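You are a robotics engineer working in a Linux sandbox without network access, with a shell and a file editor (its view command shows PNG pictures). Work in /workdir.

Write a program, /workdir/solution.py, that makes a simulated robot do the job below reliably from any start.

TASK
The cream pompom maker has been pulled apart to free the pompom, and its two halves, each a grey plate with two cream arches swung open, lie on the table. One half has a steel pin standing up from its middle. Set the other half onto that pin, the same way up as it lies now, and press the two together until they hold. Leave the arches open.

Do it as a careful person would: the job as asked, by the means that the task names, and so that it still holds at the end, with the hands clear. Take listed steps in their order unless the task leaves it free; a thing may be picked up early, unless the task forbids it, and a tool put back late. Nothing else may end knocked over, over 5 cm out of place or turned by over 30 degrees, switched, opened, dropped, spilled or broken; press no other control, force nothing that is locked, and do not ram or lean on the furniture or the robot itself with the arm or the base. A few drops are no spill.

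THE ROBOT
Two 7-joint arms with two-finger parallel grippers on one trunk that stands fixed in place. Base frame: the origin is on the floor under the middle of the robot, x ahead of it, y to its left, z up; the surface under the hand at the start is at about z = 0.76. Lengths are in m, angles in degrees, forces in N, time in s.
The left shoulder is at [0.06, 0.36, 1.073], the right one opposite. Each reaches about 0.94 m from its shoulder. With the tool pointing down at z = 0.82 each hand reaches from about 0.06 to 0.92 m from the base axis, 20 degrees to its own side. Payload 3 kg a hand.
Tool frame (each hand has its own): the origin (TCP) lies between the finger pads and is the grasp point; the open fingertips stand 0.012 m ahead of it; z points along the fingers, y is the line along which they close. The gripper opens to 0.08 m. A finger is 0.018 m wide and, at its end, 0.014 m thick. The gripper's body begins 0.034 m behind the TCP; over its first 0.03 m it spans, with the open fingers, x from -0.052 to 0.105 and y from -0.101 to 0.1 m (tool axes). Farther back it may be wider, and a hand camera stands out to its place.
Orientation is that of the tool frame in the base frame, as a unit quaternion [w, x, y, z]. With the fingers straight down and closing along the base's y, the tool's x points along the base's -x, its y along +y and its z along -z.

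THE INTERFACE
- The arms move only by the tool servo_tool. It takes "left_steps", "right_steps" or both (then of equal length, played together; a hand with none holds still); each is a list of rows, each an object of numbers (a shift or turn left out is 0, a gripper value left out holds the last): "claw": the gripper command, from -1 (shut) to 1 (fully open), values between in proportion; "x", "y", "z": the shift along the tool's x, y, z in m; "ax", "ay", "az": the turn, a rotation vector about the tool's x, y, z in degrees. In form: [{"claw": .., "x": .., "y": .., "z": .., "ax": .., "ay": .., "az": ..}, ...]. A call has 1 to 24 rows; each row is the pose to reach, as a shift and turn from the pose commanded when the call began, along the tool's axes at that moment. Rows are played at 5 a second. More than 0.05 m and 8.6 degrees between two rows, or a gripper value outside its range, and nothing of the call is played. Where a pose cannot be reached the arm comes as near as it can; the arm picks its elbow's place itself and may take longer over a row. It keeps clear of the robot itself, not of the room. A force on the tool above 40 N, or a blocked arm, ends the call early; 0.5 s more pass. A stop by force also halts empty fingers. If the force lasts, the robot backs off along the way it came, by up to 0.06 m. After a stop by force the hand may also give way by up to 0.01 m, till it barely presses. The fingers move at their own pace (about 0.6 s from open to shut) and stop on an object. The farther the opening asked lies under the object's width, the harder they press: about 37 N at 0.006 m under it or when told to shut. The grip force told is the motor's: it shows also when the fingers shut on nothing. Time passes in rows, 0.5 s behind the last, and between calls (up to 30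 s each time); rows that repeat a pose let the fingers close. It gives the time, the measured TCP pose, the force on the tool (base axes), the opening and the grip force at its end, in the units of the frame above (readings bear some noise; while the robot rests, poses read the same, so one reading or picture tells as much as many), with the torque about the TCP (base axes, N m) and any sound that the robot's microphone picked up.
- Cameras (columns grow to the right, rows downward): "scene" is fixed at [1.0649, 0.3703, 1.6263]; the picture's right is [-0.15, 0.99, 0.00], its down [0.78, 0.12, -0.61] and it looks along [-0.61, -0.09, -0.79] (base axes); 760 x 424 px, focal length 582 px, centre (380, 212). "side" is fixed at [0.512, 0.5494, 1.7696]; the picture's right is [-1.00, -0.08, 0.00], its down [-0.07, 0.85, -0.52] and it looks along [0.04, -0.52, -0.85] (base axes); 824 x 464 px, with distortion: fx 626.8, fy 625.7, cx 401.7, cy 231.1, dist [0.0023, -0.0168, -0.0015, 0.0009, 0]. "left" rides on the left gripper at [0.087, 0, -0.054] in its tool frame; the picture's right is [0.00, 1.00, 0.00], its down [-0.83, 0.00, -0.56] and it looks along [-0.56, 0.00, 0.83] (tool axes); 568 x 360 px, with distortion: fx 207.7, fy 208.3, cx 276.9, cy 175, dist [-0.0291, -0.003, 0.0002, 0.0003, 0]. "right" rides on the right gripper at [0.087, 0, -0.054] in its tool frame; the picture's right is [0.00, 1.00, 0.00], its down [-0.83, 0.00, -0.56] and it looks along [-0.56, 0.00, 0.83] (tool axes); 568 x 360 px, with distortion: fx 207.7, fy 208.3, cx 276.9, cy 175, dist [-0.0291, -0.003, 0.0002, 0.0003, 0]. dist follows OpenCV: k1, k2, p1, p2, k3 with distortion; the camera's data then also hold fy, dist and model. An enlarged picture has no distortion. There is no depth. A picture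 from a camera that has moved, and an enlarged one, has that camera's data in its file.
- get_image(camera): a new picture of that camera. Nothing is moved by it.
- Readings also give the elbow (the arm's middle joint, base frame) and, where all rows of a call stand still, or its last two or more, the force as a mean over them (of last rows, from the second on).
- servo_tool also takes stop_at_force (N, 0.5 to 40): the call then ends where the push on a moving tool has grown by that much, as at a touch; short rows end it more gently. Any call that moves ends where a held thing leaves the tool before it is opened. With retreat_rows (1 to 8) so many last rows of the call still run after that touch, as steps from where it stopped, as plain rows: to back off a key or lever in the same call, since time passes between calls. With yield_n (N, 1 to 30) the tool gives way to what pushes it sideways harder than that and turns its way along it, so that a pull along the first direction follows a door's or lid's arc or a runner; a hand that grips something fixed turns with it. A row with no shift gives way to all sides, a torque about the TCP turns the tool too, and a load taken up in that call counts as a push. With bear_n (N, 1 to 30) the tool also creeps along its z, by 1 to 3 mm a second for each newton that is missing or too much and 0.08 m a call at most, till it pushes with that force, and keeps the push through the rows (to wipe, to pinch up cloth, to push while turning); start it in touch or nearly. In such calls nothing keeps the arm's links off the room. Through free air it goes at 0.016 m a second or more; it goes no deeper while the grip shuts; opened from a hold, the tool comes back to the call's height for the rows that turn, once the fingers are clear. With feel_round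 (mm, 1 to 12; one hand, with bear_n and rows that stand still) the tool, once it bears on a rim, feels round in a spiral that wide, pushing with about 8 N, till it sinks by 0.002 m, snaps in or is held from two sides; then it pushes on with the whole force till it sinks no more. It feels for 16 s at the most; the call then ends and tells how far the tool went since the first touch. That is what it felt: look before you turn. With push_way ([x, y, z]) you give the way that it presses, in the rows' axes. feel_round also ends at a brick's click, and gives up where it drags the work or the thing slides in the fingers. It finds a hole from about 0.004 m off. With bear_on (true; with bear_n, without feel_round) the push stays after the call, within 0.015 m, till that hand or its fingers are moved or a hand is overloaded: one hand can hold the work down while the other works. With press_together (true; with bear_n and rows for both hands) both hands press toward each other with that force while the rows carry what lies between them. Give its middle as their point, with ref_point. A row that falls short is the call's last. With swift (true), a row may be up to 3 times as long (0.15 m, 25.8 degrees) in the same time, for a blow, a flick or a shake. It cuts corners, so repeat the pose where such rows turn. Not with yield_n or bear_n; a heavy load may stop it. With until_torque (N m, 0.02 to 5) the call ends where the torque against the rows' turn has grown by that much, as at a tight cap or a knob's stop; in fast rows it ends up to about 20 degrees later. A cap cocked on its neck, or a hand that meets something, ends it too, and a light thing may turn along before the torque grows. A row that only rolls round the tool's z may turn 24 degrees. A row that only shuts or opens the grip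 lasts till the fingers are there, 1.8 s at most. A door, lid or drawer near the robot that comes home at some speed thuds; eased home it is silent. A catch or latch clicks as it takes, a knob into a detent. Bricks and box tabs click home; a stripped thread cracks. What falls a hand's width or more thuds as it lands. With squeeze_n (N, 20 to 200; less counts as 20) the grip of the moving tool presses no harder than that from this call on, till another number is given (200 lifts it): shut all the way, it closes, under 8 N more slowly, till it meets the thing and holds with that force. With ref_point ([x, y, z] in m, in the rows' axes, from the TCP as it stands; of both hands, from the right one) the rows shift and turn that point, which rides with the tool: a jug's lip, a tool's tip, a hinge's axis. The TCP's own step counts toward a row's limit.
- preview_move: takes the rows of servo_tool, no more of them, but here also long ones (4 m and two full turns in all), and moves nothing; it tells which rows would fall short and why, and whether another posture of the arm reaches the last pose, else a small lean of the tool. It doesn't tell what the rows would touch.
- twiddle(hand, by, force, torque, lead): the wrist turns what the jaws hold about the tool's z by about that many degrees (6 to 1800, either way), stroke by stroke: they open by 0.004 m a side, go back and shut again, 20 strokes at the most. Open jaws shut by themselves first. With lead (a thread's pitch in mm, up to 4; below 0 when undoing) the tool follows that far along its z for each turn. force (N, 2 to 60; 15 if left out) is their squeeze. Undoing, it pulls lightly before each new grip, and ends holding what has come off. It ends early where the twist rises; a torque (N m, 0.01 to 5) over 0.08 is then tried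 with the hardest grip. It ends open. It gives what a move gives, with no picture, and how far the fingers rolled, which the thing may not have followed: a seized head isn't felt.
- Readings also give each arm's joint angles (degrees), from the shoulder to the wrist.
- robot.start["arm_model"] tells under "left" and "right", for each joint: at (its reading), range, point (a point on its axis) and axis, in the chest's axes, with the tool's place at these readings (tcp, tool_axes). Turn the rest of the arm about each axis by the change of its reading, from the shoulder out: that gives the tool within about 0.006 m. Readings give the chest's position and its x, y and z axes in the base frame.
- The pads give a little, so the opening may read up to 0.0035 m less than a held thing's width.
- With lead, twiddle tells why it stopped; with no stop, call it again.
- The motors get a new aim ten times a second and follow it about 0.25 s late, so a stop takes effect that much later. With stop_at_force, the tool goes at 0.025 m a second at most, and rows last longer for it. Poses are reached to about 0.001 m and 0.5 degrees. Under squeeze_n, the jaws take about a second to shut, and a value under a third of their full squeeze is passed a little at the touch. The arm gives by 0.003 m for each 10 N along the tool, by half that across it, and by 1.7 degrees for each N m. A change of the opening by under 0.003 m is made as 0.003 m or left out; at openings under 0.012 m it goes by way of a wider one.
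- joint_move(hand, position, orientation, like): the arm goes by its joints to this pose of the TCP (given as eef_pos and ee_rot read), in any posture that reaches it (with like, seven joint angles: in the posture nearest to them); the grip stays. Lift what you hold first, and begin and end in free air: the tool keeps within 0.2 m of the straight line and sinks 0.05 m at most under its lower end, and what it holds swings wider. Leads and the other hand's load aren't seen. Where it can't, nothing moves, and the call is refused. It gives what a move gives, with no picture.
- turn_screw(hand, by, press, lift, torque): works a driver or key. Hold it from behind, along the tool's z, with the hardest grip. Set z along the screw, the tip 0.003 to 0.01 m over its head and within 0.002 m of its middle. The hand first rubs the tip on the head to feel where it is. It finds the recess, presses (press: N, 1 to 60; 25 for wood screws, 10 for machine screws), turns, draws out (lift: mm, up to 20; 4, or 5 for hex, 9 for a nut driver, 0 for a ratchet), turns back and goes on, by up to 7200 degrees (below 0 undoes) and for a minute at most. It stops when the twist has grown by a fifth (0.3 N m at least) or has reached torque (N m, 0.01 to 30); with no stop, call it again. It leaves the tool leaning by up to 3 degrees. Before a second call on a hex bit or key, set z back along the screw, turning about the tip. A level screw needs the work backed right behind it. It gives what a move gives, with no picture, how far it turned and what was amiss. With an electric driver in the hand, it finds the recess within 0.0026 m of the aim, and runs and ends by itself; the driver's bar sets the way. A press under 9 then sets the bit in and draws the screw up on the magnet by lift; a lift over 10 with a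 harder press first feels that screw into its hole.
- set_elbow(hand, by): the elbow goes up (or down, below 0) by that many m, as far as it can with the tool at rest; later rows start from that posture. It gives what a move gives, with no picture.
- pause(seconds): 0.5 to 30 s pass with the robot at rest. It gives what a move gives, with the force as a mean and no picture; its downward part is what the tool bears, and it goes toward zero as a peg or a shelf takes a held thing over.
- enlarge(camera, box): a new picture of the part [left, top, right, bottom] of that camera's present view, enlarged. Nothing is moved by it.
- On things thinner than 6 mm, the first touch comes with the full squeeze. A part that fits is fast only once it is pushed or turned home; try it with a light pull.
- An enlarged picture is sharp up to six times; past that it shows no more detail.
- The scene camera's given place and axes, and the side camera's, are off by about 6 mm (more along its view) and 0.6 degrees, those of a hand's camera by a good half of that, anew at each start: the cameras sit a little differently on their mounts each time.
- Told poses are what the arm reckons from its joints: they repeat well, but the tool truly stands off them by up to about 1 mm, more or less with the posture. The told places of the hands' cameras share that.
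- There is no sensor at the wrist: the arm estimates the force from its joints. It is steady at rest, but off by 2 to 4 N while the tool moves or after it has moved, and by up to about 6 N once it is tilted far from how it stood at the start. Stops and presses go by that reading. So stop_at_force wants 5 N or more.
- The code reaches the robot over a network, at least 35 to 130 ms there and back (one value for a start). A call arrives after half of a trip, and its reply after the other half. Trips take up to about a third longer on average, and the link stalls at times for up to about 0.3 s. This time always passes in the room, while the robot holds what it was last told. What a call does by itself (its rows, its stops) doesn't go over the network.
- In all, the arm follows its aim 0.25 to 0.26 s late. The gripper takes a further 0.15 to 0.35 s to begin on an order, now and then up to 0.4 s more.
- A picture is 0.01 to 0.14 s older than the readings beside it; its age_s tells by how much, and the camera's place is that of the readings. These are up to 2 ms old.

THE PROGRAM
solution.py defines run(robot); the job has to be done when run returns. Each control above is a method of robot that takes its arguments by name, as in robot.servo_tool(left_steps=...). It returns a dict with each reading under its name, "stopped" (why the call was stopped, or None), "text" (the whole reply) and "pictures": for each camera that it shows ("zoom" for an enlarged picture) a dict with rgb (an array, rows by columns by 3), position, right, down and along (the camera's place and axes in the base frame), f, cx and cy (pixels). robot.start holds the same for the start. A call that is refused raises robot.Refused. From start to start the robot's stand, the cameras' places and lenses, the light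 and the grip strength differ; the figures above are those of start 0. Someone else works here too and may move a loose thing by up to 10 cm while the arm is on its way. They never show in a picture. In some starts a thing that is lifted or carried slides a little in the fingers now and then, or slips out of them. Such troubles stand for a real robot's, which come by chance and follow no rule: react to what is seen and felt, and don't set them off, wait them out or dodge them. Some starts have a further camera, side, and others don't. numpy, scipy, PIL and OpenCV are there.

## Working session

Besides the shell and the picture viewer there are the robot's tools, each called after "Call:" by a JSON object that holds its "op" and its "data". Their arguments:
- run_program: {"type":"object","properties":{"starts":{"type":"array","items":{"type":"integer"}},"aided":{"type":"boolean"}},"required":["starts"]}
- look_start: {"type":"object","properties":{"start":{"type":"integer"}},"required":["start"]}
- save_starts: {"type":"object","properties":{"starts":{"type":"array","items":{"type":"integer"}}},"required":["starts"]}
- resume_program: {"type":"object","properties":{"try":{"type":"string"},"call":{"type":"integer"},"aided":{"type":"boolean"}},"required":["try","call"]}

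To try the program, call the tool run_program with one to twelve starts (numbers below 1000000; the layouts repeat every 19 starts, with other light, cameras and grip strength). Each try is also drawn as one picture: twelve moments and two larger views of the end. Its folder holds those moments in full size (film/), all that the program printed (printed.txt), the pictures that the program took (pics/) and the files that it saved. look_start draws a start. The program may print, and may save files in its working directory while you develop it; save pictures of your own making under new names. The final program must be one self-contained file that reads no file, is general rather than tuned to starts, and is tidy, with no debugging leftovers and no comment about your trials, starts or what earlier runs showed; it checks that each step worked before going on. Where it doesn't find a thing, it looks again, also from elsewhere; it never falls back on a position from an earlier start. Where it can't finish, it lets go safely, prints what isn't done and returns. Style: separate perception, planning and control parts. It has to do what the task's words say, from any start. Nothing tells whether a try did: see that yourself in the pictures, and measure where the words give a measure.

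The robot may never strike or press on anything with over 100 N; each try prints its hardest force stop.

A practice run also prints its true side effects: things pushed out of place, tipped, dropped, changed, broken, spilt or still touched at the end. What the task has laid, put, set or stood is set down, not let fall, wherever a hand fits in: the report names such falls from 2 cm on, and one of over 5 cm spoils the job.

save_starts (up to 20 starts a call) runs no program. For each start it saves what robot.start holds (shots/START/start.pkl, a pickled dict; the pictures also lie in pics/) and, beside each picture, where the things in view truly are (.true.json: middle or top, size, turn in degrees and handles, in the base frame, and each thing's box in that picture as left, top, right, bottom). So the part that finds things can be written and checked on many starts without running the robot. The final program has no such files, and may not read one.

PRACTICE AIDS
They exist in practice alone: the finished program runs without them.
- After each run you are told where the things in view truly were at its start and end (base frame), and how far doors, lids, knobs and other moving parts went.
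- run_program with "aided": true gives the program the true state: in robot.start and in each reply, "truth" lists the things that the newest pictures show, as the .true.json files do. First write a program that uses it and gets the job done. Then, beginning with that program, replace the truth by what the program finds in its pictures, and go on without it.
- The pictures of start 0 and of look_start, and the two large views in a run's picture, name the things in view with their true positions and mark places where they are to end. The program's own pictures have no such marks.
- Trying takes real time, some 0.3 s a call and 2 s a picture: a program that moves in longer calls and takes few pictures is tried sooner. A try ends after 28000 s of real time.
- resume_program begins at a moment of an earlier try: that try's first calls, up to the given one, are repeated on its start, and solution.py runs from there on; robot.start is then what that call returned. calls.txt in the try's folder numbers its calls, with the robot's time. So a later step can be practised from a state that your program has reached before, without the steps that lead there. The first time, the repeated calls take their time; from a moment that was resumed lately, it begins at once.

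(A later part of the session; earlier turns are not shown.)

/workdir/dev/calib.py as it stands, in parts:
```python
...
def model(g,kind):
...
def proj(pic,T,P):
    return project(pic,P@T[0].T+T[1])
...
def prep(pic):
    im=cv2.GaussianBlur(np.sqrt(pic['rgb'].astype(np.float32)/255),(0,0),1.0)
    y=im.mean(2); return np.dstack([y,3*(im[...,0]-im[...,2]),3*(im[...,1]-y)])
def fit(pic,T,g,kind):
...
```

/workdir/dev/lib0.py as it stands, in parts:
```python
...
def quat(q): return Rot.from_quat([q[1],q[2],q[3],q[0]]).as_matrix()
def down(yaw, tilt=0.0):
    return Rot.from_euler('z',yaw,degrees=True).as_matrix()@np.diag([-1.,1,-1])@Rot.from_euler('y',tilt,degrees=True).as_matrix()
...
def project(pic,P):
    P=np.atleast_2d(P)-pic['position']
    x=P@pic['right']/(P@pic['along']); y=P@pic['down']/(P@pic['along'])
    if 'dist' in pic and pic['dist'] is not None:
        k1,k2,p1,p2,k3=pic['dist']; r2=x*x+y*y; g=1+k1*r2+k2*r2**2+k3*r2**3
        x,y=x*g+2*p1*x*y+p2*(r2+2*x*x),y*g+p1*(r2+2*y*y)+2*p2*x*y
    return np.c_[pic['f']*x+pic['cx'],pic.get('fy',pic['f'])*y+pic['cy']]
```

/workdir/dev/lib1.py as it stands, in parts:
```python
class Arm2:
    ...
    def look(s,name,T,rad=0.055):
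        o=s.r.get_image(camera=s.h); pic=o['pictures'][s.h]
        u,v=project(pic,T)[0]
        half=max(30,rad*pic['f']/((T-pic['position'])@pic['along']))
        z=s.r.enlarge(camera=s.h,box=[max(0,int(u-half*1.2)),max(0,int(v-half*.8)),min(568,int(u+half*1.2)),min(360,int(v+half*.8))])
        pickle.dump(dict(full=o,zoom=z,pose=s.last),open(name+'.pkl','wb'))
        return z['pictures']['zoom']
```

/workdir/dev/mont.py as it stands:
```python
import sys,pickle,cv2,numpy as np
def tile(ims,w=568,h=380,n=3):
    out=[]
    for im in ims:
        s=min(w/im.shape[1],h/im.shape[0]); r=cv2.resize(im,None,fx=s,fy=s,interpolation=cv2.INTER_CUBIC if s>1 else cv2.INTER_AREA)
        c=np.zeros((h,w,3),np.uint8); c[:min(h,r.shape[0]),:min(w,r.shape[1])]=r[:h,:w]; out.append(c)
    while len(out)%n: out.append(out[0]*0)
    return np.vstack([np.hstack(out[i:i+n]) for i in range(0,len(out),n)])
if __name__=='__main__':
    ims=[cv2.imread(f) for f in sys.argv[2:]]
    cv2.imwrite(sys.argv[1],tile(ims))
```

Call:
{"op": "run_program", "data": {"starts": [0]}}

```text
start 0: the program ran to its end; ended at 33 s after 34 calls; force stops 0; side effects: maker cream half is still touched; picture: runs/005_start0/film.png
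truly, at the start (base frame, m): cream first upper arch middle [0.605, -0.123, 0.765], turned to 172.0 degrees (shut 0.0, open 180.0); pompom maker half middle [0.6, -0.04, 0.768], turned -90.0 degrees; cream second upper arch middle [0.597, 0.043, 0.765], turned to 168.0 degrees (shut 0.0, open 180.0); orange first upper arch middle [0.599, 0.604, 0.781], turned to 0.0 degrees (shut 0.0, open 180.0); comb middle [0.575, 0.78, 0.762], turned -82.0 degrees; orange first lower arch middle [0.599, 0.604, 0.772], turned to 0.0 degrees (shut 0.0, open 180.0); pompom maker half middle [0.615, 0.605, 0.785], turned -98.0 degrees; pompom hanging loop middle [0.725, 0.049, 0.765]; pompom maker middle [0.615, 0.605, 0.768], turned -98.0 degrees; pompom middle [0.709, 0.098, 0.786]; orange second upper arch middle [0.631, 0.606, 0.781], turned to -0.0 degrees (shut 0.0, open 180.0); loose yarn middle [0.707, -0.321, 0.773]; orange second lower arch middle [0.631, 0.606, 0.772], turned to -0.0 degrees (shut 0.0, open 180.0); cream second lower arch middle [0.639, 0.16, 0.772], turned to 168.0 degrees (shut 0.0, open 180.0); pompom maker half middle [0.6, 0.46, 0.785], turned -78.0 degrees; red first upper arch middle [0.594, 0.455, 0.782], turned to 0.0 degrees (shut 0.0, open 180.0)
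truly, at the end (base frame, m): cream pompom maker pin middle [0.722, 0.164, 0.781], turned to -0.0 degrees (shut 0.0, open 360.0); pompom maker half middle [0.723, 0.165, 0.798], turned 0.0 degrees; pompom maker middle [0.722, 0.164, 0.768], turned 1.0 degrees; pompom middle [0.709, 0.098, 0.786]; cream second upper arch middle [0.64, 0.162, 0.789], turned to 168.0 degrees (shut 0.0, open 180.0); cream first upper arch middle [0.806, 0.171, 0.799], turned to 172.0 degrees (shut 0.0, open 180.0); short pompom tie middle [0.755, 0.094, 0.763]; long pompom tie middle [0.759, 0.094, 0.765]; cream first lower arch middle [0.805, 0.171, 0.772], turned to 172.0 degrees (shut 0.0, open 180.0); cream second lower arch middle [0.639, 0.16, 0.772], turned to 168.0 degrees (shut 0.0, open 180.0); yarn snippet middle [0.758, 0.248, 0.761], turned -98.0 degrees; pompom hanging loop middle [0.725, 0.049, 0.765]; pompom tie middle [0.718, 0.405, 0.764]; cereal bowl middle [0.97, 0.09, 0.794], turned -90.0 degrees; pompom middle [0.746, 0.452, 0.78]; index card middle [0.575, -0.455, 0.761], turned -87.0 degrees
truly, parts that move: cream first upper arch turns from 0 (shut) to 180 (open) degrees: 172 at the start, 172 to 172 on the way, 172 at the end; cream second upper arch turns from 0 (shut) to 180 (open) degrees: 168 at the start, 168 to 168 on the way, 168 at the end; orange first upper arch turns from 0 (shut) to 180 (open) degrees: 0 at the start, 0 to 0 on the way, 0 at the end; orange first lower arch turns from 0 (shut) to 180 (open) degrees: 0 at the start, 0 to 0 on the way, 0 at the end; orange second upper arch turns from 0 (shut) to 180 (open) degrees: -0 at the start, -0 to -0 on the way, -0 at the end; orange second lower arch turns from 0 (shut) to 180 (open) degrees: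 -0 at the start, -0 to -0 on the way, -0 at the end; cream second lower arch turns from 0 (shut) to 180 (open) degrees: 168 at the start, 168 to 168 on the way, 168 at the end; red first upper arch turns from 0 (shut) to 180 (open) degrees: 0 at the start, 0 to 0 on the way, 0 at the end
go None 2.6 cmd [ 400. -500. 1000.] err [-0.6 -0.2  0.5] [0.23 0.11 0.  ] F [0.0, 0.1, -1.0] open 0.0801 0.2 []
go None 7.0 cmd [550. 200. 950.] err [ 0.3 -0.1  0.4] [ 0.02 -0.26 -0.1 ] F [2.4, -0.9, 0.8] open 0.0801 0.0 []
go None 11.0 cmd [600.  -40.  845.5] err [0.1 0.2 0.1] [ 0.19 -0.02 -0.09] F [2.5, -0.3, 0.8] open 0.062 0.1 []
[1.2, 40.9, 33.9, 110.5, -47.1, 20.2, -157.9]
go None 13.0 cmd [600.  -40.  777.5] err [0.3 0.1 0.1] [ 0.19 -0.02 -0.09] F [3.5, 2.2, 0.0] open 0.062 0.1 []
go None 14.9 cmd [600.  -40.  777.5] err [0.4 0.1 0.2] [ 0.19 -0.02 -0.09] F [3.7, 2.4, 0.1] open 0.0453 33.3 []
go None 16.9 cmd [600.  -40.  855.5] err [ 0.   0.2 -0.1] [ 0.17 -0.02  0.02] F [1.9, 2.0, 0.2] open 0.0453 33.4 []
go None 22.4 cmd [722.2 164.  853. ] err [ 0.6  0.2 -0.3] [ 0.08 -0.1  -0.11] F [1.1, -0.4, 0.9] open 0.0453 33.8 []
[11.9, 38.2, 8.0, 98.9, -37.2, 40.1, -88.0]
go None 24.4 cmd [722.2 164.  813. ] err [0.1 0.1 0.1] [ 0.08 -0.1  -0.11] F [-0.4, -0.5, 3.8] open 0.0451 33.4 []
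go None 25.5 cmd [722.4 164.  813. ] err [-0.1  0.2 -0. ] [ 0.08 -0.1  -0.11] F [-0.6, -0.6, 4.0] open 0.0453 33.0 []
go None 26.4 cmd [722.6 164.  813. ] err [-0.3  0.2 -0. ] [ 0.08 -0.1  -0.11] F [-0.7, -0.4, 3.9] open 0.0453 34.1 []
go None 27.4 cmd [722.8 164.  813. ] err [-0.5  0.2 -0. ] [ 0.08 -0.1  -0.11] F [-0.5, -0.6, 4.0] open 0.0453 33.6 []
go None 28.4 cmd [722.6 164.  813. ] err [-0.3  0.2 -0. ] [ 0.08 -0.1  -0.11] F [-0.7, -0.3, 3.8] open 0.0453 33.7 []
go None 29.3 cmd [722.4 164.  813. ] err [-0.1  0.2 -0. ] [ 0.08 -0.1  -0.11] F [-0.7, -0.5, 3.9] open 0.0453 33.6 []
go None 30.3 cmd [722.2 164.  813. ] err [ 0.1  0.2 -0. ] [ 0.08 -0.1  -0.11] F [-0.6, -0.5, 3.7] open 0.0453 33.2 []
go None 31.2 cmd [722.2 164.5 813. ] err [ 0.1 -0.3 -0. ] [ 0.08 -0.1  -0.11] F [-0.6, -0.6, 4.1] open 0.0453 33.7 []
go None 32.2 cmd [722.2 164.  813. ] err [ 0.1  0.2 -0. ] [ 0.08 -0.1  -0.11] F [-0.6, -0.7, 3.9] open 0.0453 33.2 []
go None 33.2 cmd [722.2 164.  808. ] err [ 0.2  0.  -0.1] [ 0.08 -0.1  -0.11] F [1.4, -1.0, 3.6] open 0.0453 33.8 []
```

```bash
cd /workdir; python3 -c "
import sys;sys.path.insert(0,'dev')
from mont import *
L=lambda n:pickle.load(open(f'runs/005_start0/{n}.pkl','rb'))
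ims=[L(n)['zoom']['pictures']['zoom']['rgb'][:,:,::-1] for n in 'a0 a1 a2 a3 a4 a5 a6 a7'.split()]+[L('a4')['full']['pictures']['left']['rgb'][:,:,::-1]]
cv2.imwrite('view/a.png',tile(ims))"
```

```text
(no output)
```

View /workdir/view/a.png

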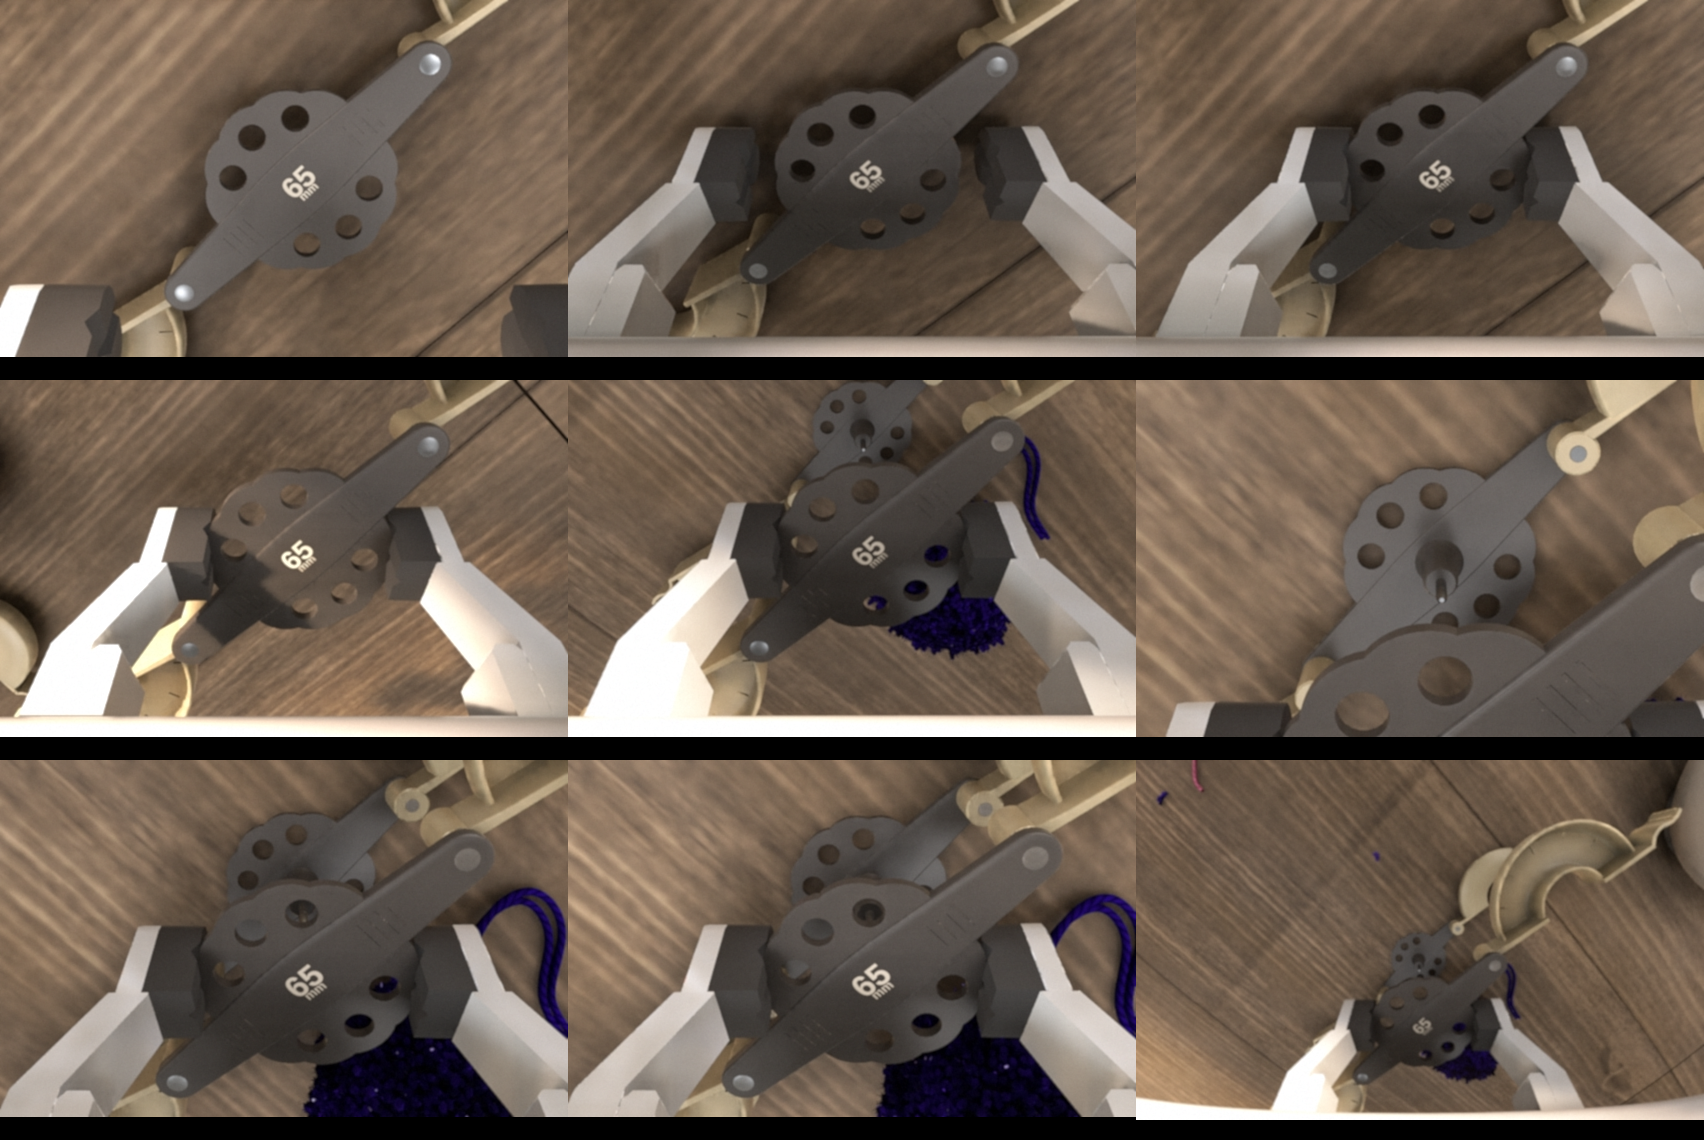

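```bash
cd /workdir; cat > dev/inhand.py <<'E'
from calib import *
from mont import tile
gU=np.array([16.8,40,3.36,24,0.9,0.9,2.48,42.5])
run=sys.argv[1]; vis=[]; rel=None
for nme in sys.argv[2:]:
    d=pickle.load(open(f'runs/{run}/{nme}.pkl','rb')); pic=d['zoom']['pictures']['zoom']
    C=np.c_[pic['right'],pic['down'],pic['along']]
    if rel is None or nme[1] in '012':
        R=Rot.from_euler('z',-90,degrees=True).as_matrix(); c=np.array([0.6,-0.04,0.7755])
    else: R=C@rel[0]; c=C@rel[1]+pic['position']
    P,N,G=model(gU,0); im=prep(pic)
    gm=cv2.GaussianBlur(np.sqrt(np.sqrt((cv2.Sobel(im,-1,1,0)**2+cv2.Sobel(im,-1,0,1)**2).sum(2))),(0,0),1.5)
    best=max(((map_coordinates(gm,proj(pic,(R,c+np.array([dx,dy,0])),P[G==0])[:,::-1].T,order=1).mean(),dx,dy) for dx in np.arange(-.008,.008,.0004) for dy in np.arange(-.008,.008,.0004)))
    T,m,r=fit(pic,(R,c+np.array([best[1],best[2],0])),gU,0)
    T,m,r=fit(pic,T,gU,0)
    rel=(C.T@T[0],C.T@(T[1]-pic['position']))
    Rt=quat(d['pose']['left_ee_rot'])
    print(nme,Rt.T@(T[1]-d['pose']['left_eef_pos'])*1000,Rot.from_matrix(Rt.T@T[0]@np.diag([-1,1,-1])).as_euler('zyx',degrees=True),'normal',np.degrees(T[0][:2,2]),np.median(abs(r)).round(2),(abs(r)<1).mean().round(2))
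    v=pic['rgb'][:,:,::-1].copy()
    for (u,w),e in zip(proj(pic,T,P),r): cv2.circle(v,(int(round(u)),int(round(w))),1,(0,255,0) if abs(e)<1 else (0,0,255),-1)
    vis.append(v)
cv2.imwrite('view/a.png',tile(vis))
E
python3 dev/inhand.py 005_start0 a0 a1 a2 a3 a4 a6 a7
```

```text
a0 [-24.334   4.265  65.315] [-135.783  -19.379   -1.011] normal [0.215 0.919] 0.2 1.0
a1 [-1.542  3.982  1.678] [-135.71   -19.436   -0.472] normal [-0.107  0.521] 0.2 1.0
a2 [-1.776  4.268  1.875] [-135.572  -19.634   -0.499] normal [0.052 0.399] 0.19 1.0
a3 [-1.961  3.891  1.925] [-135.75   -19.804   -0.844] normal [0.408 0.525] 0.19 1.0
a4 [-1.097  4.119  2.339] [-135.783  -20.001   -0.936] normal [-0.73   0.536] 0.19 0.98
a6 [-0.984  4.453  2.606] [-135.331  -16.128   -1.898] normal [-4.097 -1.583] 0.24 0.98
a7 [-0.982  4.323  2.702] [-135.259  -16.162   -1.799] normal [-4.003 -1.624] 0.25 0.98
```

```bash
cd /workdir; cat > dev/t1.py <<'E'
from calib import *
gU=np.array([16.8,40,3.36,24,0.9,0.9,2.48,42.5]); gL=np.array([16.8,40,3.36,24,0.9,13.45,1.93,42.5])
def get(n,g,c,R):
    d=pickle.load(open(f'runs/005_start0/{n}.pkl','rb')); pic=d['zoom']['pictures']['zoom']
    P,N,G=model(g,0); im=prep(pic)
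    gm=cv2.GaussianBlur(np.sqrt(np.sqrt((cv2.Sobel(im,-1,1,0)**2+cv2.Sobel(im,-1,0,1)**2).sum(2))),(0,0),1.5)
    best=max(((map_coordinates(gm,proj(pic,(R,c+np.array([dx,dy,0])),P[G==0])[:,::-1].T,order=1).mean(),dx,dy) for dx in np.arange(-.008,.008,.0004) for dy in np.arange(-.008,.008,.0004)))
    T,m,r=fit(pic,(R,c+np.array([best[1],best[2],0])),g,0);T,m,r=fit(pic,T,g,0)
    print(n,T[1]*1000,np.degrees(T[0][:2,2]),np.median(abs(r)),(abs(r)<1).mean()); return T
L=get('a5',gL,np.array([0.722,0.164,0.763]),np.eye(3))
U=get('a7',gU,np.array([0.722,0.164,0.806]),np.eye(3))
print((U[1]-U[0][:,2]*0.0155)*1000)
E
python3 dev/t1.py; tail -3 runs/005_start0/calls.txt
```

```text
a5 [725.145 160.71  763.105] [-0.398  0.24 ] 0.1968928345892197 0.9795081967213115
a7 [725.511 161.006 805.041] [-4.029 -1.628] 0.2424029874274948 0.9836065573770492
[726.601 161.447 789.586]
32 33.2 s servo_tool
33 33.2 s get_image
34 33.3 s enlarge
```

```bash
cd /workdir; cat dev/lib0.py dev/lib1.py > solution.py; cat >> solution.py <<'E'
def run(robot):
    R=down(-134,20); p=np.array([0.7222,0.164,0.808])
    def mv(d,w=(0,0,0),claw=None,n=1,**k):
        nonlocal R,p
        rows=[]
        for i in list(range(1,n+1))+[n,n]:
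            r=dict(zip(['x','y','z','ax','ay','az'],map(float,np.r_[R.T@np.array(d)*i/n,R.T@np.array(w)*i/n])))
            if claw is not None: r['claw']=claw
            rows.append(r)
        o=robot.servo_tool(left_steps=rows,**k)
        R=Rot.from_rotvec(w,degrees=True).as_matrix()@R; p=p+d
        print(o['stopped'],(p*1000).round(1),(np.array(o['left_eef_pos'])*1000).round(1),o['left_wrist_force'],o['left_moment'],o['left_opening'],[l for l in o['text'].split('\n') if not l.startswith(('left','right','chest','clock'))])
        return o
    a=Arm2(robot,'left')
    a.last=mv([0,0,0.01],[-1.63,4.03,0],n=2)
    a.last=mv([-0.0003,-0.0003,-0.012],n=3)
    a.look('b0',p-[0,0,0.01])
    for i in range(20):
        a.last=mv([0,0,-0.001])
        if a.last['left_wrist_force'][2]>30 or a.last['stopped']: break
    a.look('b1',p-[0,0,0.01])
    robot.enlarge(camera='scene',box=[230,315,350,395])
    mv([0,0,0.005]); a.last=mv([0,0,0.015],n=3)
    a.look('b2',p-[0,0,0.01])
    robot.enlarge(camera='scene',box=[230,315,350,395])
E
```

```text
(no output)
```

Call:
{"op": "resume_program", "data": {"try": "005_start0", "call": 32}}

```text
start 0: the program ran to its end; ended at 62 s after 32 calls; force stops 0; side effects: maker cream half is still touched; picture: runs/006_start0/film.png
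truly, at the start (base frame, m): cream first upper arch middle [0.605, -0.123, 0.765], turned to 172.0 degrees (shut 0.0, open 180.0); pompom maker half middle [0.6, -0.04, 0.768], turned -90.0 degrees; cream second upper arch middle [0.597, 0.043, 0.765], turned to 168.0 degrees (shut 0.0, open 180.0); orange first upper arch middle [0.599, 0.604, 0.781], turned to 0.0 degrees (shut 0.0, open 180.0); comb middle [0.575, 0.78, 0.762], turned -82.0 degrees; orange first lower arch middle [0.599, 0.604, 0.772], turned to 0.0 degrees (shut 0.0, open 180.0); pompom maker half middle [0.615, 0.605, 0.785], turned -98.0 degrees; pompom hanging loop middle [0.725, 0.049, 0.765]; pompom maker middle [0.615, 0.605, 0.768], turned -98.0 degrees; pompom middle [0.709, 0.098, 0.786]; orange second upper arch middle [0.631, 0.606, 0.781], turned to -0.0 degrees (shut 0.0, open 180.0); loose yarn middle [0.707, -0.321, 0.773]; orange second lower arch middle [0.631, 0.606, 0.772], turned to -0.0 degrees (shut 0.0, open 180.0); cream second lower arch middle [0.639, 0.16, 0.772], turned to 168.0 degrees (shut 0.0, open 180.0); pompom maker half middle [0.6, 0.46, 0.785], turned -78.0 degrees; red first upper arch middle [0.594, 0.455, 0.782], turned to 0.0 degrees (shut 0.0, open 180.0)
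truly, at the end (base frame, m): pompom maker half middle [0.721, 0.165, 0.795], turned 0.0 degrees; pompom maker middle [0.721, 0.165, 0.768], turned 1.0 degrees; pompom middle [0.709, 0.098, 0.786]; cream second upper arch middle [0.638, 0.162, 0.792], turned to 168.0 degrees (shut 0.0, open 180.0); cream first upper arch middle [0.804, 0.171, 0.79], turned to 172.0 degrees (shut 0.0, open 180.0); short pompom tie middle [0.755, 0.094, 0.763]; cream first lower arch middle [0.804, 0.172, 0.772], turned to 172.0 degrees (shut 0.0, open 180.0); cream second lower arch middle [0.638, 0.161, 0.772], turned to 168.0 degrees (shut 0.0, open 180.0); long pompom tie middle [0.759, 0.094, 0.765]; yarn snippet middle [0.758, 0.248, 0.761], turned -98.0 degrees; pompom hanging loop middle [0.725, 0.049, 0.765]; pompom tie middle [0.718, 0.405, 0.764]; cereal bowl middle [0.97, 0.09, 0.794], turned -90.0 degrees; pompom middle [0.746, 0.452, 0.78]; index card middle [0.575, -0.455, 0.761], turned -87.0 degrees; red first upper arch middle [0.594, 0.455, 0.782], turned to 0.0 degrees (shut 0.0, open 180.0)
truly, parts that move: cream first upper arch turns from 0 (shut) to 180 (open) degrees: 172 at the start, 172 to 172 on the way, 172 at the end; cream second upper arch turns from 0 (shut) to 180 (open) degrees: 168 at the start, 168 to 168 on the way, 168 at the end; orange first upper arch turns from 0 (shut) to 180 (open) degrees: 0 at the start, 0 to 0 on the way, 0 at the end; orange first lower arch turns from 0 (shut) to 180 (open) degrees: 0 at the start, 0 to 0 on the way, 0 at the end; orange second upper arch turns from 0 (shut) to 180 (open) degrees: -0 at the start, -0 to -0 on the way, -0 at the end; orange second lower arch turns from 0 (shut) to 180 (open) degrees: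 -0 at the start, -0 to -0 on the way, -0 at the end; cream second lower arch turns from 0 (shut) to 180 (open) degrees: 168 at the start, 168 to 168 on the way, 168 at the end; red first upper arch turns from 0 (shut) to 180 (open) degrees: 0 at the start, 0 to 0 on the way, 0 at the end
None [722.2 164.  818. ] [722.3 163.6 818.1] [1.3, -1.7, 2.3] [0.17, 0.2, 0.19] 0.0453 []
None [721.9 163.7 806. ] [722.3 164.  806.3] [0.7, -1.4, 2.7] [0.16, 0.17, 0.06] 0.0453 []
None [721.9 163.7 805. ] [722.1 164.  805.1] [0.9, -0.5, 2.0] [0.1, 0.11, 0.06] 0.0453 []
None [721.9 163.7 804. ] [722.3 164.  804.1] [1.0, 0.0, 2.1] [-0.03, 0.14, 0.04] 0.0453 []
None [721.9 163.7 803. ] [722.2 164.3 803. ] [1.2, -0.5, 1.3] [0.0, 0.15, 0.02] 0.0453 []
None [721.9 163.7 802. ] [722.4 164.  802. ] [1.7, -0.8, 0.8] [0.06, 0.2, 0.06] 0.0453 []
None [721.9 163.7 801. ] [722.3 164.2 801. ] [1.5, -0.1, 3.0] [-0.1, 0.23, 0.01] 0.0453 []
None [721.9 163.7 800. ] [722.3 164.2 800.1] [1.2, -0.7, 2.3] [-0.03, 0.19, 0.02] 0.0453 []
None [721.9 163.7 799. ] [722.3 164.2 799.1] [0.8, 0.0, 2.4] [-0.14, 0.18, 0.0] 0.0453 []
None [721.9 163.7 798. ] [722.2 164.1 797.9] [1.2, 0.0, 2.1] [-0.15, 0.17, 0.01] 0.0453 []
None [721.9 163.7 797. ] [722.2 164.2 797.1] [1.6, -0.7, 2.0] [-0.07, 0.14, 0.01] 0.0453 []
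None [721.9 163.7 796. ] [721.7 163.8 796.7] [0.3, -1.2, 5.5] [-0.06, 0.01, -0.02] 0.0453 []
None [721.9 163.7 795. ] [721.9 163.4 796.3] [-0.4, -1.4, 7.3] [-0.05, -0.04, -0.01] 0.0453 []
None [721.9 163.7 794. ] [722.  163.6 796.3] [-0.5, -1.7, 9.3] [-0.13, 0.0, -0.03] 0.0453 []
None [721.9 163.7 793. ] [722.3 163.4 796.2] [0.7, -1.5, 11.1] [-0.1, 0.03, -0.03] 0.0453 []
None [721.9 163.7 792. ] [722.1 163.4 796.2] [0.2, -1.2, 12.7] [-0.11, 0.04, -0.04] 0.0451 []
None [721.9 163.7 791. ] [722.4 163.3 796.2] [-0.3, -1.0, 14.5] [-0.08, 0.04, -0.05] 0.0451 []
None [721.9 163.7 790. ] [722.5 163.4 796.5] [-0.7, -0.7, 16.1] [-0.09, 0.07, -0.03] 0.0451 []
None [721.9 163.7 789. ] [722.6 163.4 796.4] [-1.5, -0.2, 18.0] [-0.12, 0.08, -0.03] 0.0451 []
None [721.9 163.7 788. ] [722.7 163.3 796.4] [-2.2, -0.1, 20.0] [-0.09, 0.08, -0.03] 0.0451 []
None [721.9 163.7 787. ] [722.9 163.2 796.4] [-2.8, 0.4, 21.6] [-0.08, 0.08, -0.05] 0.0451 []
None [721.9 163.7 786. ] [723.3 163.1 796.1] [-3.4, 0.6, 23.3] [-0.07, 0.05, -0.03] 0.0451 []
None [721.9 163.7 791. ] [722.8 163.2 796.2] [-0.3, -1.1, 14.7] [-0.07, -0.03, -0.03] 0.0451 []
None [721.9 163.7 806. ] [721.7 164.4 805. ] [0.4, -0.8, 0.9] [0.09, 0.1, 0.0] 0.0453 []
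```

```bash
cd /workdir; python3 - <<'E'
s=open('solution.py').read()
i=s.index("    a.look('b0'")
s=s[:i]+'''    a.last=mv([0,0,-0.008],n=4)
    robot.enlarge(camera='scene',box=[230,315,350,395])
    a.last=mv([0,0,-0.010],n=5)
    for i in range(14):
        a.last=mv([0,0,-0.001])
        if a.last['left_wrist_force'][2]>37 or a.last['stopped']: break
    a.look('b1',p-[0,0,0.01])
    robot.enlarge(camera='scene',box=[230,315,350,395])
    mv([0,0,0.796-p[2]],n=5); mv([0,0,0.003]); a.last=mv([0,0,0.005],n=3)
    a.look('b2',p-[0,0,0.01])
    robot.enlarge(camera='scene',box=[230,315,350,395])
'''
open('solution.py','w').write(s)
E
```

```text
(no output)
```

Call:
{"op": "resume_program", "data": {"try": "005_start0", "call": 32}}

```text
start 0: the program ran to its end; ended at 61 s after 28 calls; force stops 0; side effects: maker cream half is still touched; picture: runs/007_start0/film.png
truly, at the start (base frame, m): cream first upper arch middle [0.605, -0.123, 0.765], turned to 172.0 degrees (shut 0.0, open 180.0); pompom maker half middle [0.6, -0.04, 0.768], turned -90.0 degrees; cream second upper arch middle [0.597, 0.043, 0.765], turned to 168.0 degrees (shut 0.0, open 180.0); orange first upper arch middle [0.599, 0.604, 0.781], turned to 0.0 degrees (shut 0.0, open 180.0); comb middle [0.575, 0.78, 0.762], turned -82.0 degrees; orange first lower arch middle [0.599, 0.604, 0.772], turned to 0.0 degrees (shut 0.0, open 180.0); pompom maker half middle [0.615, 0.605, 0.785], turned -98.0 degrees; pompom hanging loop middle [0.725, 0.049, 0.765]; pompom maker middle [0.615, 0.605, 0.768], turned -98.0 degrees; pompom middle [0.709, 0.098, 0.786]; orange second upper arch middle [0.631, 0.606, 0.781], turned to -0.0 degrees (shut 0.0, open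 180.0); loose yarn middle [0.707, -0.321, 0.773]; orange second lower arch middle [0.631, 0.606, 0.772], turned to -0.0 degrees (shut 0.0, open 180.0); cream second lower arch middle [0.639, 0.16, 0.772], turned to 168.0 degrees (shut 0.0, open 180.0); pompom maker half middle [0.6, 0.46, 0.785], turned -78.0 degrees; red first upper arch middle [0.594, 0.455, 0.782], turned to 0.0 degrees (shut 0.0, open 180.0)
truly, at the end (base frame, m): pompom maker half middle [0.721, 0.165, 0.793], turned 0.0 degrees; pompom maker middle [0.721, 0.165, 0.776], turned -1.0 degrees; pompom middle [0.709, 0.098, 0.786]; cream second upper arch middle [0.638, 0.162, 0.79], turned to 168.0 degrees (shut 0.0, open 180.0); cream first upper arch middle [0.804, 0.171, 0.788], turned to 172.0 degrees (shut 0.0, open 180.0); cream second lower arch middle [0.638, 0.163, 0.781], turned to 168.0 degrees (shut 0.0, open 180.0); cream first lower arch middle [0.804, 0.17, 0.779], turned to 172.0 degrees (shut 0.0, open 180.0); short pompom tie middle [0.755, 0.094, 0.763]; long pompom tie middle [0.759, 0.094, 0.765]; yarn snippet middle [0.758, 0.248, 0.761], turned -98.0 degrees; pompom hanging loop middle [0.725, 0.049, 0.765]; pompom tie middle [0.718, 0.405, 0.764]; cereal bowl middle [0.97, 0.09, 0.794], turned -90.0 degrees; pompom middle [0.746, 0.452, 0.78]; index card middle [0.575, -0.455, 0.761], turned -87.0 degrees; red first upper arch middle [0.594, 0.455, 0.782], turned to 0.0 degrees (shut 0.0, open 180.0)
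truly, parts that move: cream first upper arch turns from 0 (shut) to 180 (open) degrees: 172 at the start, 172 to 172 on the way, 172 at the end; cream second upper arch turns from 0 (shut) to 180 (open) degrees: 168 at the start, 168 to 168 on the way, 168 at the end; orange first upper arch turns from 0 (shut) to 180 (open) degrees: 0 at the start, 0 to 0 on the way, 0 at the end; orange first lower arch turns from 0 (shut) to 180 (open) degrees: 0 at the start, 0 to 0 on the way, 0 at the end; orange second upper arch turns from 0 (shut) to 180 (open) degrees: -0 at the start, -0 to -0 on the way, -0 at the end; orange second lower arch turns from 0 (shut) to 180 (open) degrees: -0 at the start, -0 to -0 on the way, -0 at the end; cream second lower arch turns from 0 (shut) to 180 (open) degrees: 168 at the start, 168 to 168 on the way, 168 at the end; red first upper arch turns from 0 (shut) to 180 (open) degrees: 0 at the start, 0 to 0 on the way, 0 at the end
None [722.2 164.  818. ] [722.3 163.6 818.1] [1.3, -1.7, 2.3] [0.17, 0.2, 0.19] 0.0453 []
None [721.9 163.7 806. ] [722.3 164.  806.3] [0.7, -1.4, 2.7] [0.16, 0.17, 0.06] 0.0453 []
None [721.9 163.7 798. ] [722.2 164.  797.8] [0.6, 0.6, 1.4] [-0.1, 0.12, 0.11] 0.0453 []
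None [721.9 163.7 788. ] [722.8 163.3 796.4] [-1.3, 0.5, 15.5] [-0.08, 0.16, 0.08] 0.0451 []
None [721.9 163.7 787. ] [723.1 163.2 796.4] [-1.9, 1.0, 17.4] [-0.11, 0.2, 0.1] 0.0451 []
None [721.9 163.7 786. ] [723.5 163.2 796.1] [-2.5, 1.1, 18.9] [-0.09, 0.17, 0.08] 0.0451 []
None [721.9 163.7 785. ] [723.6 163.  796.1] [-0.6, 1.5, 20.8] [-0.11, 0.23, 0.08] 0.0451 []
None [721.9 163.7 784. ] [723.8 162.7 796. ] [-1.4, 1.5, 22.3] [-0.05, 0.22, 0.08] 0.0451 []
None [721.9 163.7 783. ] [724.2 162.5 796.4] [-1.6, -0.4, 24.0] [-0.09, 0.27, 0.14] 0.0453 []
None [721.9 163.7 782. ] [724.7 162.3 796.3] [-1.0, 0.5, 24.4] [-0.03, 0.21, 0.09] 0.0453 []
None [721.9 163.7 781. ] [724.5 162.5 795.3] [-2.0, 1.1, 24.5] [-0.03, 0.07, 0.05] 0.0453 ['heard: snap']
None [721.9 163.7 780. ] [724.7 162.4 795.3] [-1.9, 0.6, 25.8] [0.02, 0.09, 0.05] 0.0453 []
None [721.9 163.7 779. ] [724.8 162.2 795.3] [-2.7, 0.9, 27.8] [0.01, 0.08, 0.04] 0.0453 []
None [721.9 163.7 778. ] [725. 162. 795.] [-3.2, 1.4, 29.5] [0.02, 0.12, 0.06] 0.0453 []
None [721.9 163.7 777. ] [725.2 161.9 795. ] [-4.2, 0.9, 33.1] [0.04, 0.15, 0.05] 0.0453 []
None [721.9 163.7 776. ] [725.5 161.7 795. ] [-5.2, 1.4, 34.8] [0.02, 0.13, 0.04] 0.0453 []
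None [721.9 163.7 775. ] [725.7 161.5 795.1] [-3.1, 1.6, 36.2] [0.03, 0.13, 0.04] 0.0453 []
None [721.9 163.7 774. ] [725.9 161.4 795.1] [-4.0, 2.0, 38.0] [0.07, 0.13, 0.03] 0.0453 []
None [721.9 163.7 796. ] [721.5 163.9 795.7] [2.2, -2.2, 2.2] [0.12, 0.21, 0.06] 0.0453 []
None [721.9 163.7 799. ] [721.5 164.2 798.5] [2.7, -0.5, 2.0] [-0.08, 0.36, 0.1] 0.0453 []
None [721.9 163.7 804. ] [721.6 164.  803.2] [0.8, 1.4, 2.2] [-0.26, 0.2, -0.01] 0.0453 []
```

Call:
{"op": "save_starts", "data": {"starts": [19,20,21,22,23,24,25,26,27,28,29,30,31,32,33,34,35,36,37,38]}}

```text
shots/19: start.pkl, pics/000_scene.true.json, pics/000_right.true.json, pics/000_left.true.json, pics/000_side.true.json
shots/20: start.pkl, pics/000_scene.true.json, pics/000_right.true.json, pics/000_left.true.json, pics/000_side.true.json
shots/21: start.pkl, pics/000_scene.true.json, pics/000_right.true.json, pics/000_left.true.json, pics/000_side.true.json
shots/22: start.pkl, pics/000_scene.true.json, pics/000_right.true.json, pics/000_left.true.json, pics/000_side.true.json
shots/23: start.pkl, pics/000_scene.true.json, pics/000_right.true.json, pics/000_left.true.json, pics/000_side.true.json
shots/24: start.pkl, pics/000_scene.true.json, pics/000_right.true.json, pics/000_left.true.json, pics/000_side.true.json
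shots/25: start.pkl, pics/000_scene.true.json, pics/000_right.true.json, pics/000_left.true.json, pics/000_side.true.json
shots/26: start.pkl, pics/000_scene.true.json, pics/000_right.true.json, pics/000_left.true.json, pics/000_side.true.json
shots/27: start.pkl, pics/000_scene.true.json, pics/000_right.true.json, pics/000_left.true.json, pics/000_side.true.json
shots/28: start.pkl, pics/000_scene.true.json, pics/000_right.true.json, pics/000_left.true.json, pics/000_side.true.json
shots/29: start.pkl, pics/000_scene.true.json, pics/000_right.true.json, pics/000_left.true.json, pics/000_side.true.json
shots/30: start.pkl, pics/000_scene.true.json, pics/000_right.true.json, pics/000_left.true.json, pics/000_side.true.json
shots/31: start.pkl, pics/000_scene.true.json, pics/000_right.true.json, pics/000_left.true.json, pics/000_side.true.json
shots/32: start.pkl, pics/000_scene.true.json, pics/000_right.true.json, pics/000_left.true.json, pics/000_side.true.json
shots/33: start.pkl, pics/000_scene.true.json, pics/000_right.true.json, pics/000_left.true.json, pics/000_side.true.json
shots/34: start.pkl, pics/000_scene.true.json, pics/000_right.true.json, pics/000_left.true.json, pics/000_side.true.json
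shots/35: start.pkl, pics/000_scene.true.json, pics/000_right.true.json, pics/000_left.true.json, pics/000_side.true.json
shots/36: start.pkl, pics/000_scene.true.json, pics/000_right.true.json, pics/000_left.true.json, pics/000_side.true.json
shots/37: start.pkl, pics/000_scene.true.json, pics/000_right.true.json, pics/000_left.true.json, pics/000_side.true.json
shots/38: start.pkl, pics/000_scene.true.json, pics/000_right.true.json, pics/000_left.true.json, pics/000_side.true.json
```

Call:
{"op": "save_starts", "data": {"starts": [39,40,41,42,43,44,45,46,47,48,49,50,51,52,53,54,55,56,57,58]}}

```text
shots/39: start.pkl, pics/000_scene.true.json, pics/000_right.true.json, pics/000_left.true.json, pics/000_side.true.json
shots/40: start.pkl, pics/000_scene.true.json, pics/000_right.true.json, pics/000_left.true.json, pics/000_side.true.json
shots/41: start.pkl, pics/000_scene.true.json, pics/000_right.true.json, pics/000_left.true.json, pics/000_side.true.json
shots/42: start.pkl, pics/000_scene.true.json, pics/000_right.true.json, pics/000_left.true.json, pics/000_side.true.json
shots/43: start.pkl, pics/000_scene.true.json, pics/000_right.true.json, pics/000_left.true.json, pics/000_side.true.json
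shots/44: start.pkl, pics/000_scene.true.json, pics/000_right.true.json, pics/000_left.true.json, pics/000_side.true.json
shots/45: start.pkl, pics/000_scene.true.json, pics/000_right.true.json, pics/000_left.true.json, pics/000_side.true.json
shots/46: start.pkl, pics/000_scene.true.json, pics/000_right.true.json, pics/000_left.true.json, pics/000_side.true.json
shots/47: start.pkl, pics/000_scene.true.json, pics/000_right.true.json, pics/000_left.true.json, pics/000_side.true.json
shots/48: start.pkl, pics/000_scene.true.json, pics/000_right.true.json, pics/000_left.true.json, pics/000_side.true.json
shots/49: start.pkl, pics/000_scene.true.json, pics/000_right.true.json, pics/000_left.true.json, pics/000_side.true.json
shots/50: start.pkl, pics/000_scene.true.json, pics/000_right.true.json, pics/000_left.true.json, pics/000_side.true.json
shots/51: start.pkl, pics/000_scene.true.json, pics/000_right.true.json, pics/000_left.true.json, pics/000_side.true.json
shots/52: start.pkl, pics/000_scene.true.json, pics/000_right.true.json, pics/000_left.true.json, pics/000_side.true.json
shots/53: start.pkl, pics/000_scene.true.json, pics/000_right.true.json, pics/000_left.true.json, pics/000_side.true.json
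shots/54: start.pkl, pics/000_scene.true.json, pics/000_right.true.json, pics/000_left.true.json, pics/000_side.true.json
shots/55: start.pkl, pics/000_scene.true.json, pics/000_right.true.json, pics/000_left.true.json, pics/000_side.true.json
shots/56: start.pkl, pics/000_scene.true.json, pics/000_right.true.json, pics/000_left.true.json, pics/000_side.true.json
shots/57: start.pkl, pics/000_scene.true.json, pics/000_right.true.json, pics/000_left.true.json, pics/000_side.true.json
shots/58: start.pkl, pics/000_scene.true.json, pics/000_right.true.json, pics/000_left.true.json, pics/000_side.true.json
```

```bash
cd /workdir; cat > dev/truth.py <<'E'
import json,pickle,glob,numpy as np
def starts(): return sorted(int(p.split('/')[1]) for p in glob.glob('shots/*'))
def load(s):
    d=pickle.load(open(f'shots/{s}/start.pkl','rb'))
    t=json.load(open(f'shots/{s}/pics/000_scene.true.json'))['things']
    a=[x for x in t if x['name']=='cream second lower arch']+[x for x in t if x['name']=='cream first upper arch']
    off=np.array(a[0]['centre'])-([0.639,0.16,0.772] if 'lower' in a[0]['name'] else [0.605,-0.123,0.765])
    return d,np.array([0.6,-0.04,0.7755])+off,np.array([0.722,0.164,0.763])+off,t
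E
cat > dev/col.py <<'E'
import sys;sys.path.insert(0,'dev')
from lib0 import *
from truth import *
np.set_printoptions(precision=2,suppress=True,linewidth=200)
res={}
for s in starts():
    d,U,L,t=load(s)
    off=U-[0.6,-0.04,0.7755]
    print(s,off[:2],'side' in d['pictures'],end='; ')
    for c,p in d['pictures'].items():
        im=cv2.GaussianBlur(p['rgb'].astype(np.float32),(0,0),0.8)+4
        lg=np.log(im); F=np.dstack([lg[...,0]-lg[...,2],lg[...,1]-(lg[...,0]+lg[...,2])/2,np.log(im.mean(2))])
        def at(P):
            uv=project(p,np.array(P)).round().astype(int)
            if (uv<0).any() or (uv[:,0]>=im.shape[1]).any() or (uv[:,1]>=im.shape[0]).any(): return None
            return np.median(F[uv[:,1],uv[:,0]],axis=0)
        rs=np.random.RandomState(0)
        for n,c0,P in [('Uplate',U,U+np.c_[rs.uniform(-.012,.012,(40,2)),np.zeros(40)]),('Lplate',L,L+np.c_[rs.uniform(-.012,.012,(40,2)),np.zeros(40)]),
                    ('Uarch',U,off+[0.619,-0.123,0.763]+np.c_[rs.uniform(-.005,.005,(40,2)),np.zeros(40)]),('Larch',L,off+[0.636,0.145,0.776]+np.c_[rs.uniform(-.005,.005,(40,2)),np.zeros(40)]),('pom',L,off+[0.709,0.098,0.786]+np.c_[rs.uniform(-.01,.01,(40,2)),np.zeros(40)])]:
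            w=at(c0*[1,1,0]+[0,0,.76]+np.c_[rs.uniform(-.06,.06,(200,2)),np.zeros(200)]); v=at(P)
            if w is not None and v is not None: res.setdefault((n,'hand' if c in('left','right') else 'fix'),[]).append(v-w); res.setdefault(('wood','all'),[]).append(w)
print()
for k,v in sorted(res.items()): print(k,len(v),*np.percentile(v,[3,15,50,85,97],axis=0).T)
E
python3 dev/col.py
```

```text
0 [0. 0.] True; 1 [ 0.05 -0.05] True; 2 [ 0.1  -0.05] True; 3 [0. 0.] True; 4 [ 0.05 -0.05] True; 5 [ 0.1  -0.05] True; 6 [0. 0.] True; 7 [ 0.05 -0.05] True; 8 [ 0.1  -0.05] True; 9 [0. 0.] True; 10 [ 0.05 -0.05] True; 11 [ 0.1  -0.05] True; 12 [0. 0.] True; 13 [ 0.05 -0.05] True; 14 [ 0.1  -0.05] True; 15 [ 0.05 -0.05] True; 16 [ 0.1  -0.05] True; 17 [ 0.1  -0.05] True; 18 [ 0.1  -0.05] True; 19 [0. 0.] True; 20 [ 0.05 -0.05] True; 21 [ 0.1  -0.05] True; 22 [0. 0.] True; 23 [ 0.05 -0.05] True; 24 [ 0.1  -0.05] True; 25 [0. 0.] True; 26 [ 0.05 -0.05] True; 27 [ 0.1  -0.05] True; 28 [0. 0.] True; 29 [ 0.05 -0.05] True; 30 [ 0.1  -0.05] True; 31 [0. 0.] True; 32 [ 0.05 -0.05] True; 33 [ 0.1  -0.05] True; 34 [ 0.05 -0.05] True; 35 [ 0.1  -0.05] True; 36 [ 0.1  -0.05] True; 37 [ 0.1  -0.05] True; 38 [0. 0.] True; 39 [ 0.05 -0.05] True; 40 [ 0.1  -0.05] True; 41 [0. 0.] True; 42 [ 0.05 -0.05] True; 43 [ 0.1  -0.05] True; 44 [0. 0.] True; 45 [ 0.05 -0.05] True; 46 [ 0.1  -0.05] True; 47 [0. 0.] True; 48 [ 0.05 -0.05] True; 49 [ 0.1  -0.05] True; 50 [0. 0.] True; 51 [ 0.05 -0.05] True; 52 [ 0.1  -0.05] True; 53 [ 0.05 -0.05] True; 54 [ 0.1  -0.05] True; 55 [ 0.1  -0.05] True; 56 [ 0.1  -0.05] True; 57 [0. 0.] True; 58 [ 0.05 -0.05] True; 
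('Larch', 'fix') 76 [-0.11 -0.1  -0.07 -0.    0.09] [0.02 0.03 0.04 0.04 0.05] [-0.15  0.3   0.62  0.71  0.82]
('Larch', 'hand') 115 [-0.12 -0.09 -0.04  0.04  0.14] [0.03 0.03 0.04 0.05 0.08] [0.28 0.55 0.68 0.8  0.97]
('Lplate', 'fix') 76 [-0.27 -0.27 -0.26 -0.23 -0.19] [-0.02 -0.02 -0.02 -0.01 -0.01] [-0.23 -0.18 -0.12 -0.06  0.01]
('Lplate', 'hand') 115 [-1.25 -0.71 -0.25 -0.2  -0.15] [-1.07 -0.57 -0.02 -0.01 -0.01] [-1.08 -0.71 -0.21 -0.1  -0.06]
('Uarch', 'fix') 112 [-0.29 -0.11 -0.09 -0.04  0.  ] [-0.02  0.02  0.04  0.04  0.05] [-0.14  0.09  0.46  0.56  0.63]
('Uarch', 'hand') 107 [-0.12 -0.1  -0.08 -0.04 -0.01] [0.03 0.04 0.04 0.05 0.05] [0.09 0.31 0.42 0.53 0.59]
('Uplate', 'fix') 113 [-0.29 -0.27 -0.27 -0.25 -0.21] [-0.02 -0.02 -0.02 -0.01 -0.01] [-0.1  -0.04 -0.    0.05  0.09]
('Uplate', 'hand') 108 [-0.3  -0.28 -0.27 -0.25 -0.22] [-0.02 -0.02 -0.02 -0.01 -0.01] [-0.06 -0.03  0.01  0.18  0.32]
('pom', 'fix') 75 [-1.46 -1.41 -1.34 -1.3  -1.21] [-1.22 -1.14 -1.06 -1.   -0.97] [-1.42 -1.31 -1.17 -1.04 -0.87]
('pom', 'hand') 115 [-1.45 -1.41 -1.23 -0.89 -0.12] [-1.17 -1.1  -0.99 -0.81 -0.  ] [-1.5  -1.45 -1.27 -0.81 -0.1 ]
('wood', 'all') 1012 [0.08 0.24 0.33 0.41 0.46] [-0.03 -0.01  0.01  0.02  0.04] [4.14 4.33 4.5  4.66 4.79]
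```

```bash
cd /workdir; python3 - <<'E'
s=open('solution.py').read()
i=s.index("    a.last=mv([-0.0003,-0.0003,-0.012]")
s=s[:i]+'''    c=np.array([0.7214,0.1641,0.0])
    for off in (0.0045,0.0035,0.0028,0.0022,0.0017,0.0012):
        print('off',off)
        mv(c+[off,0,0.818]-p); mv([0,0,-0.010],n=3)
        for i in range(6):
            o=mv([0,0,-0.002])
            if o['left_wrist_force'][2]>6.5: break
        mv([0,0,0.818-p[2]],n=3)
'''
open('solution.py','w').write(s)
E
```

```text
(no output)
```

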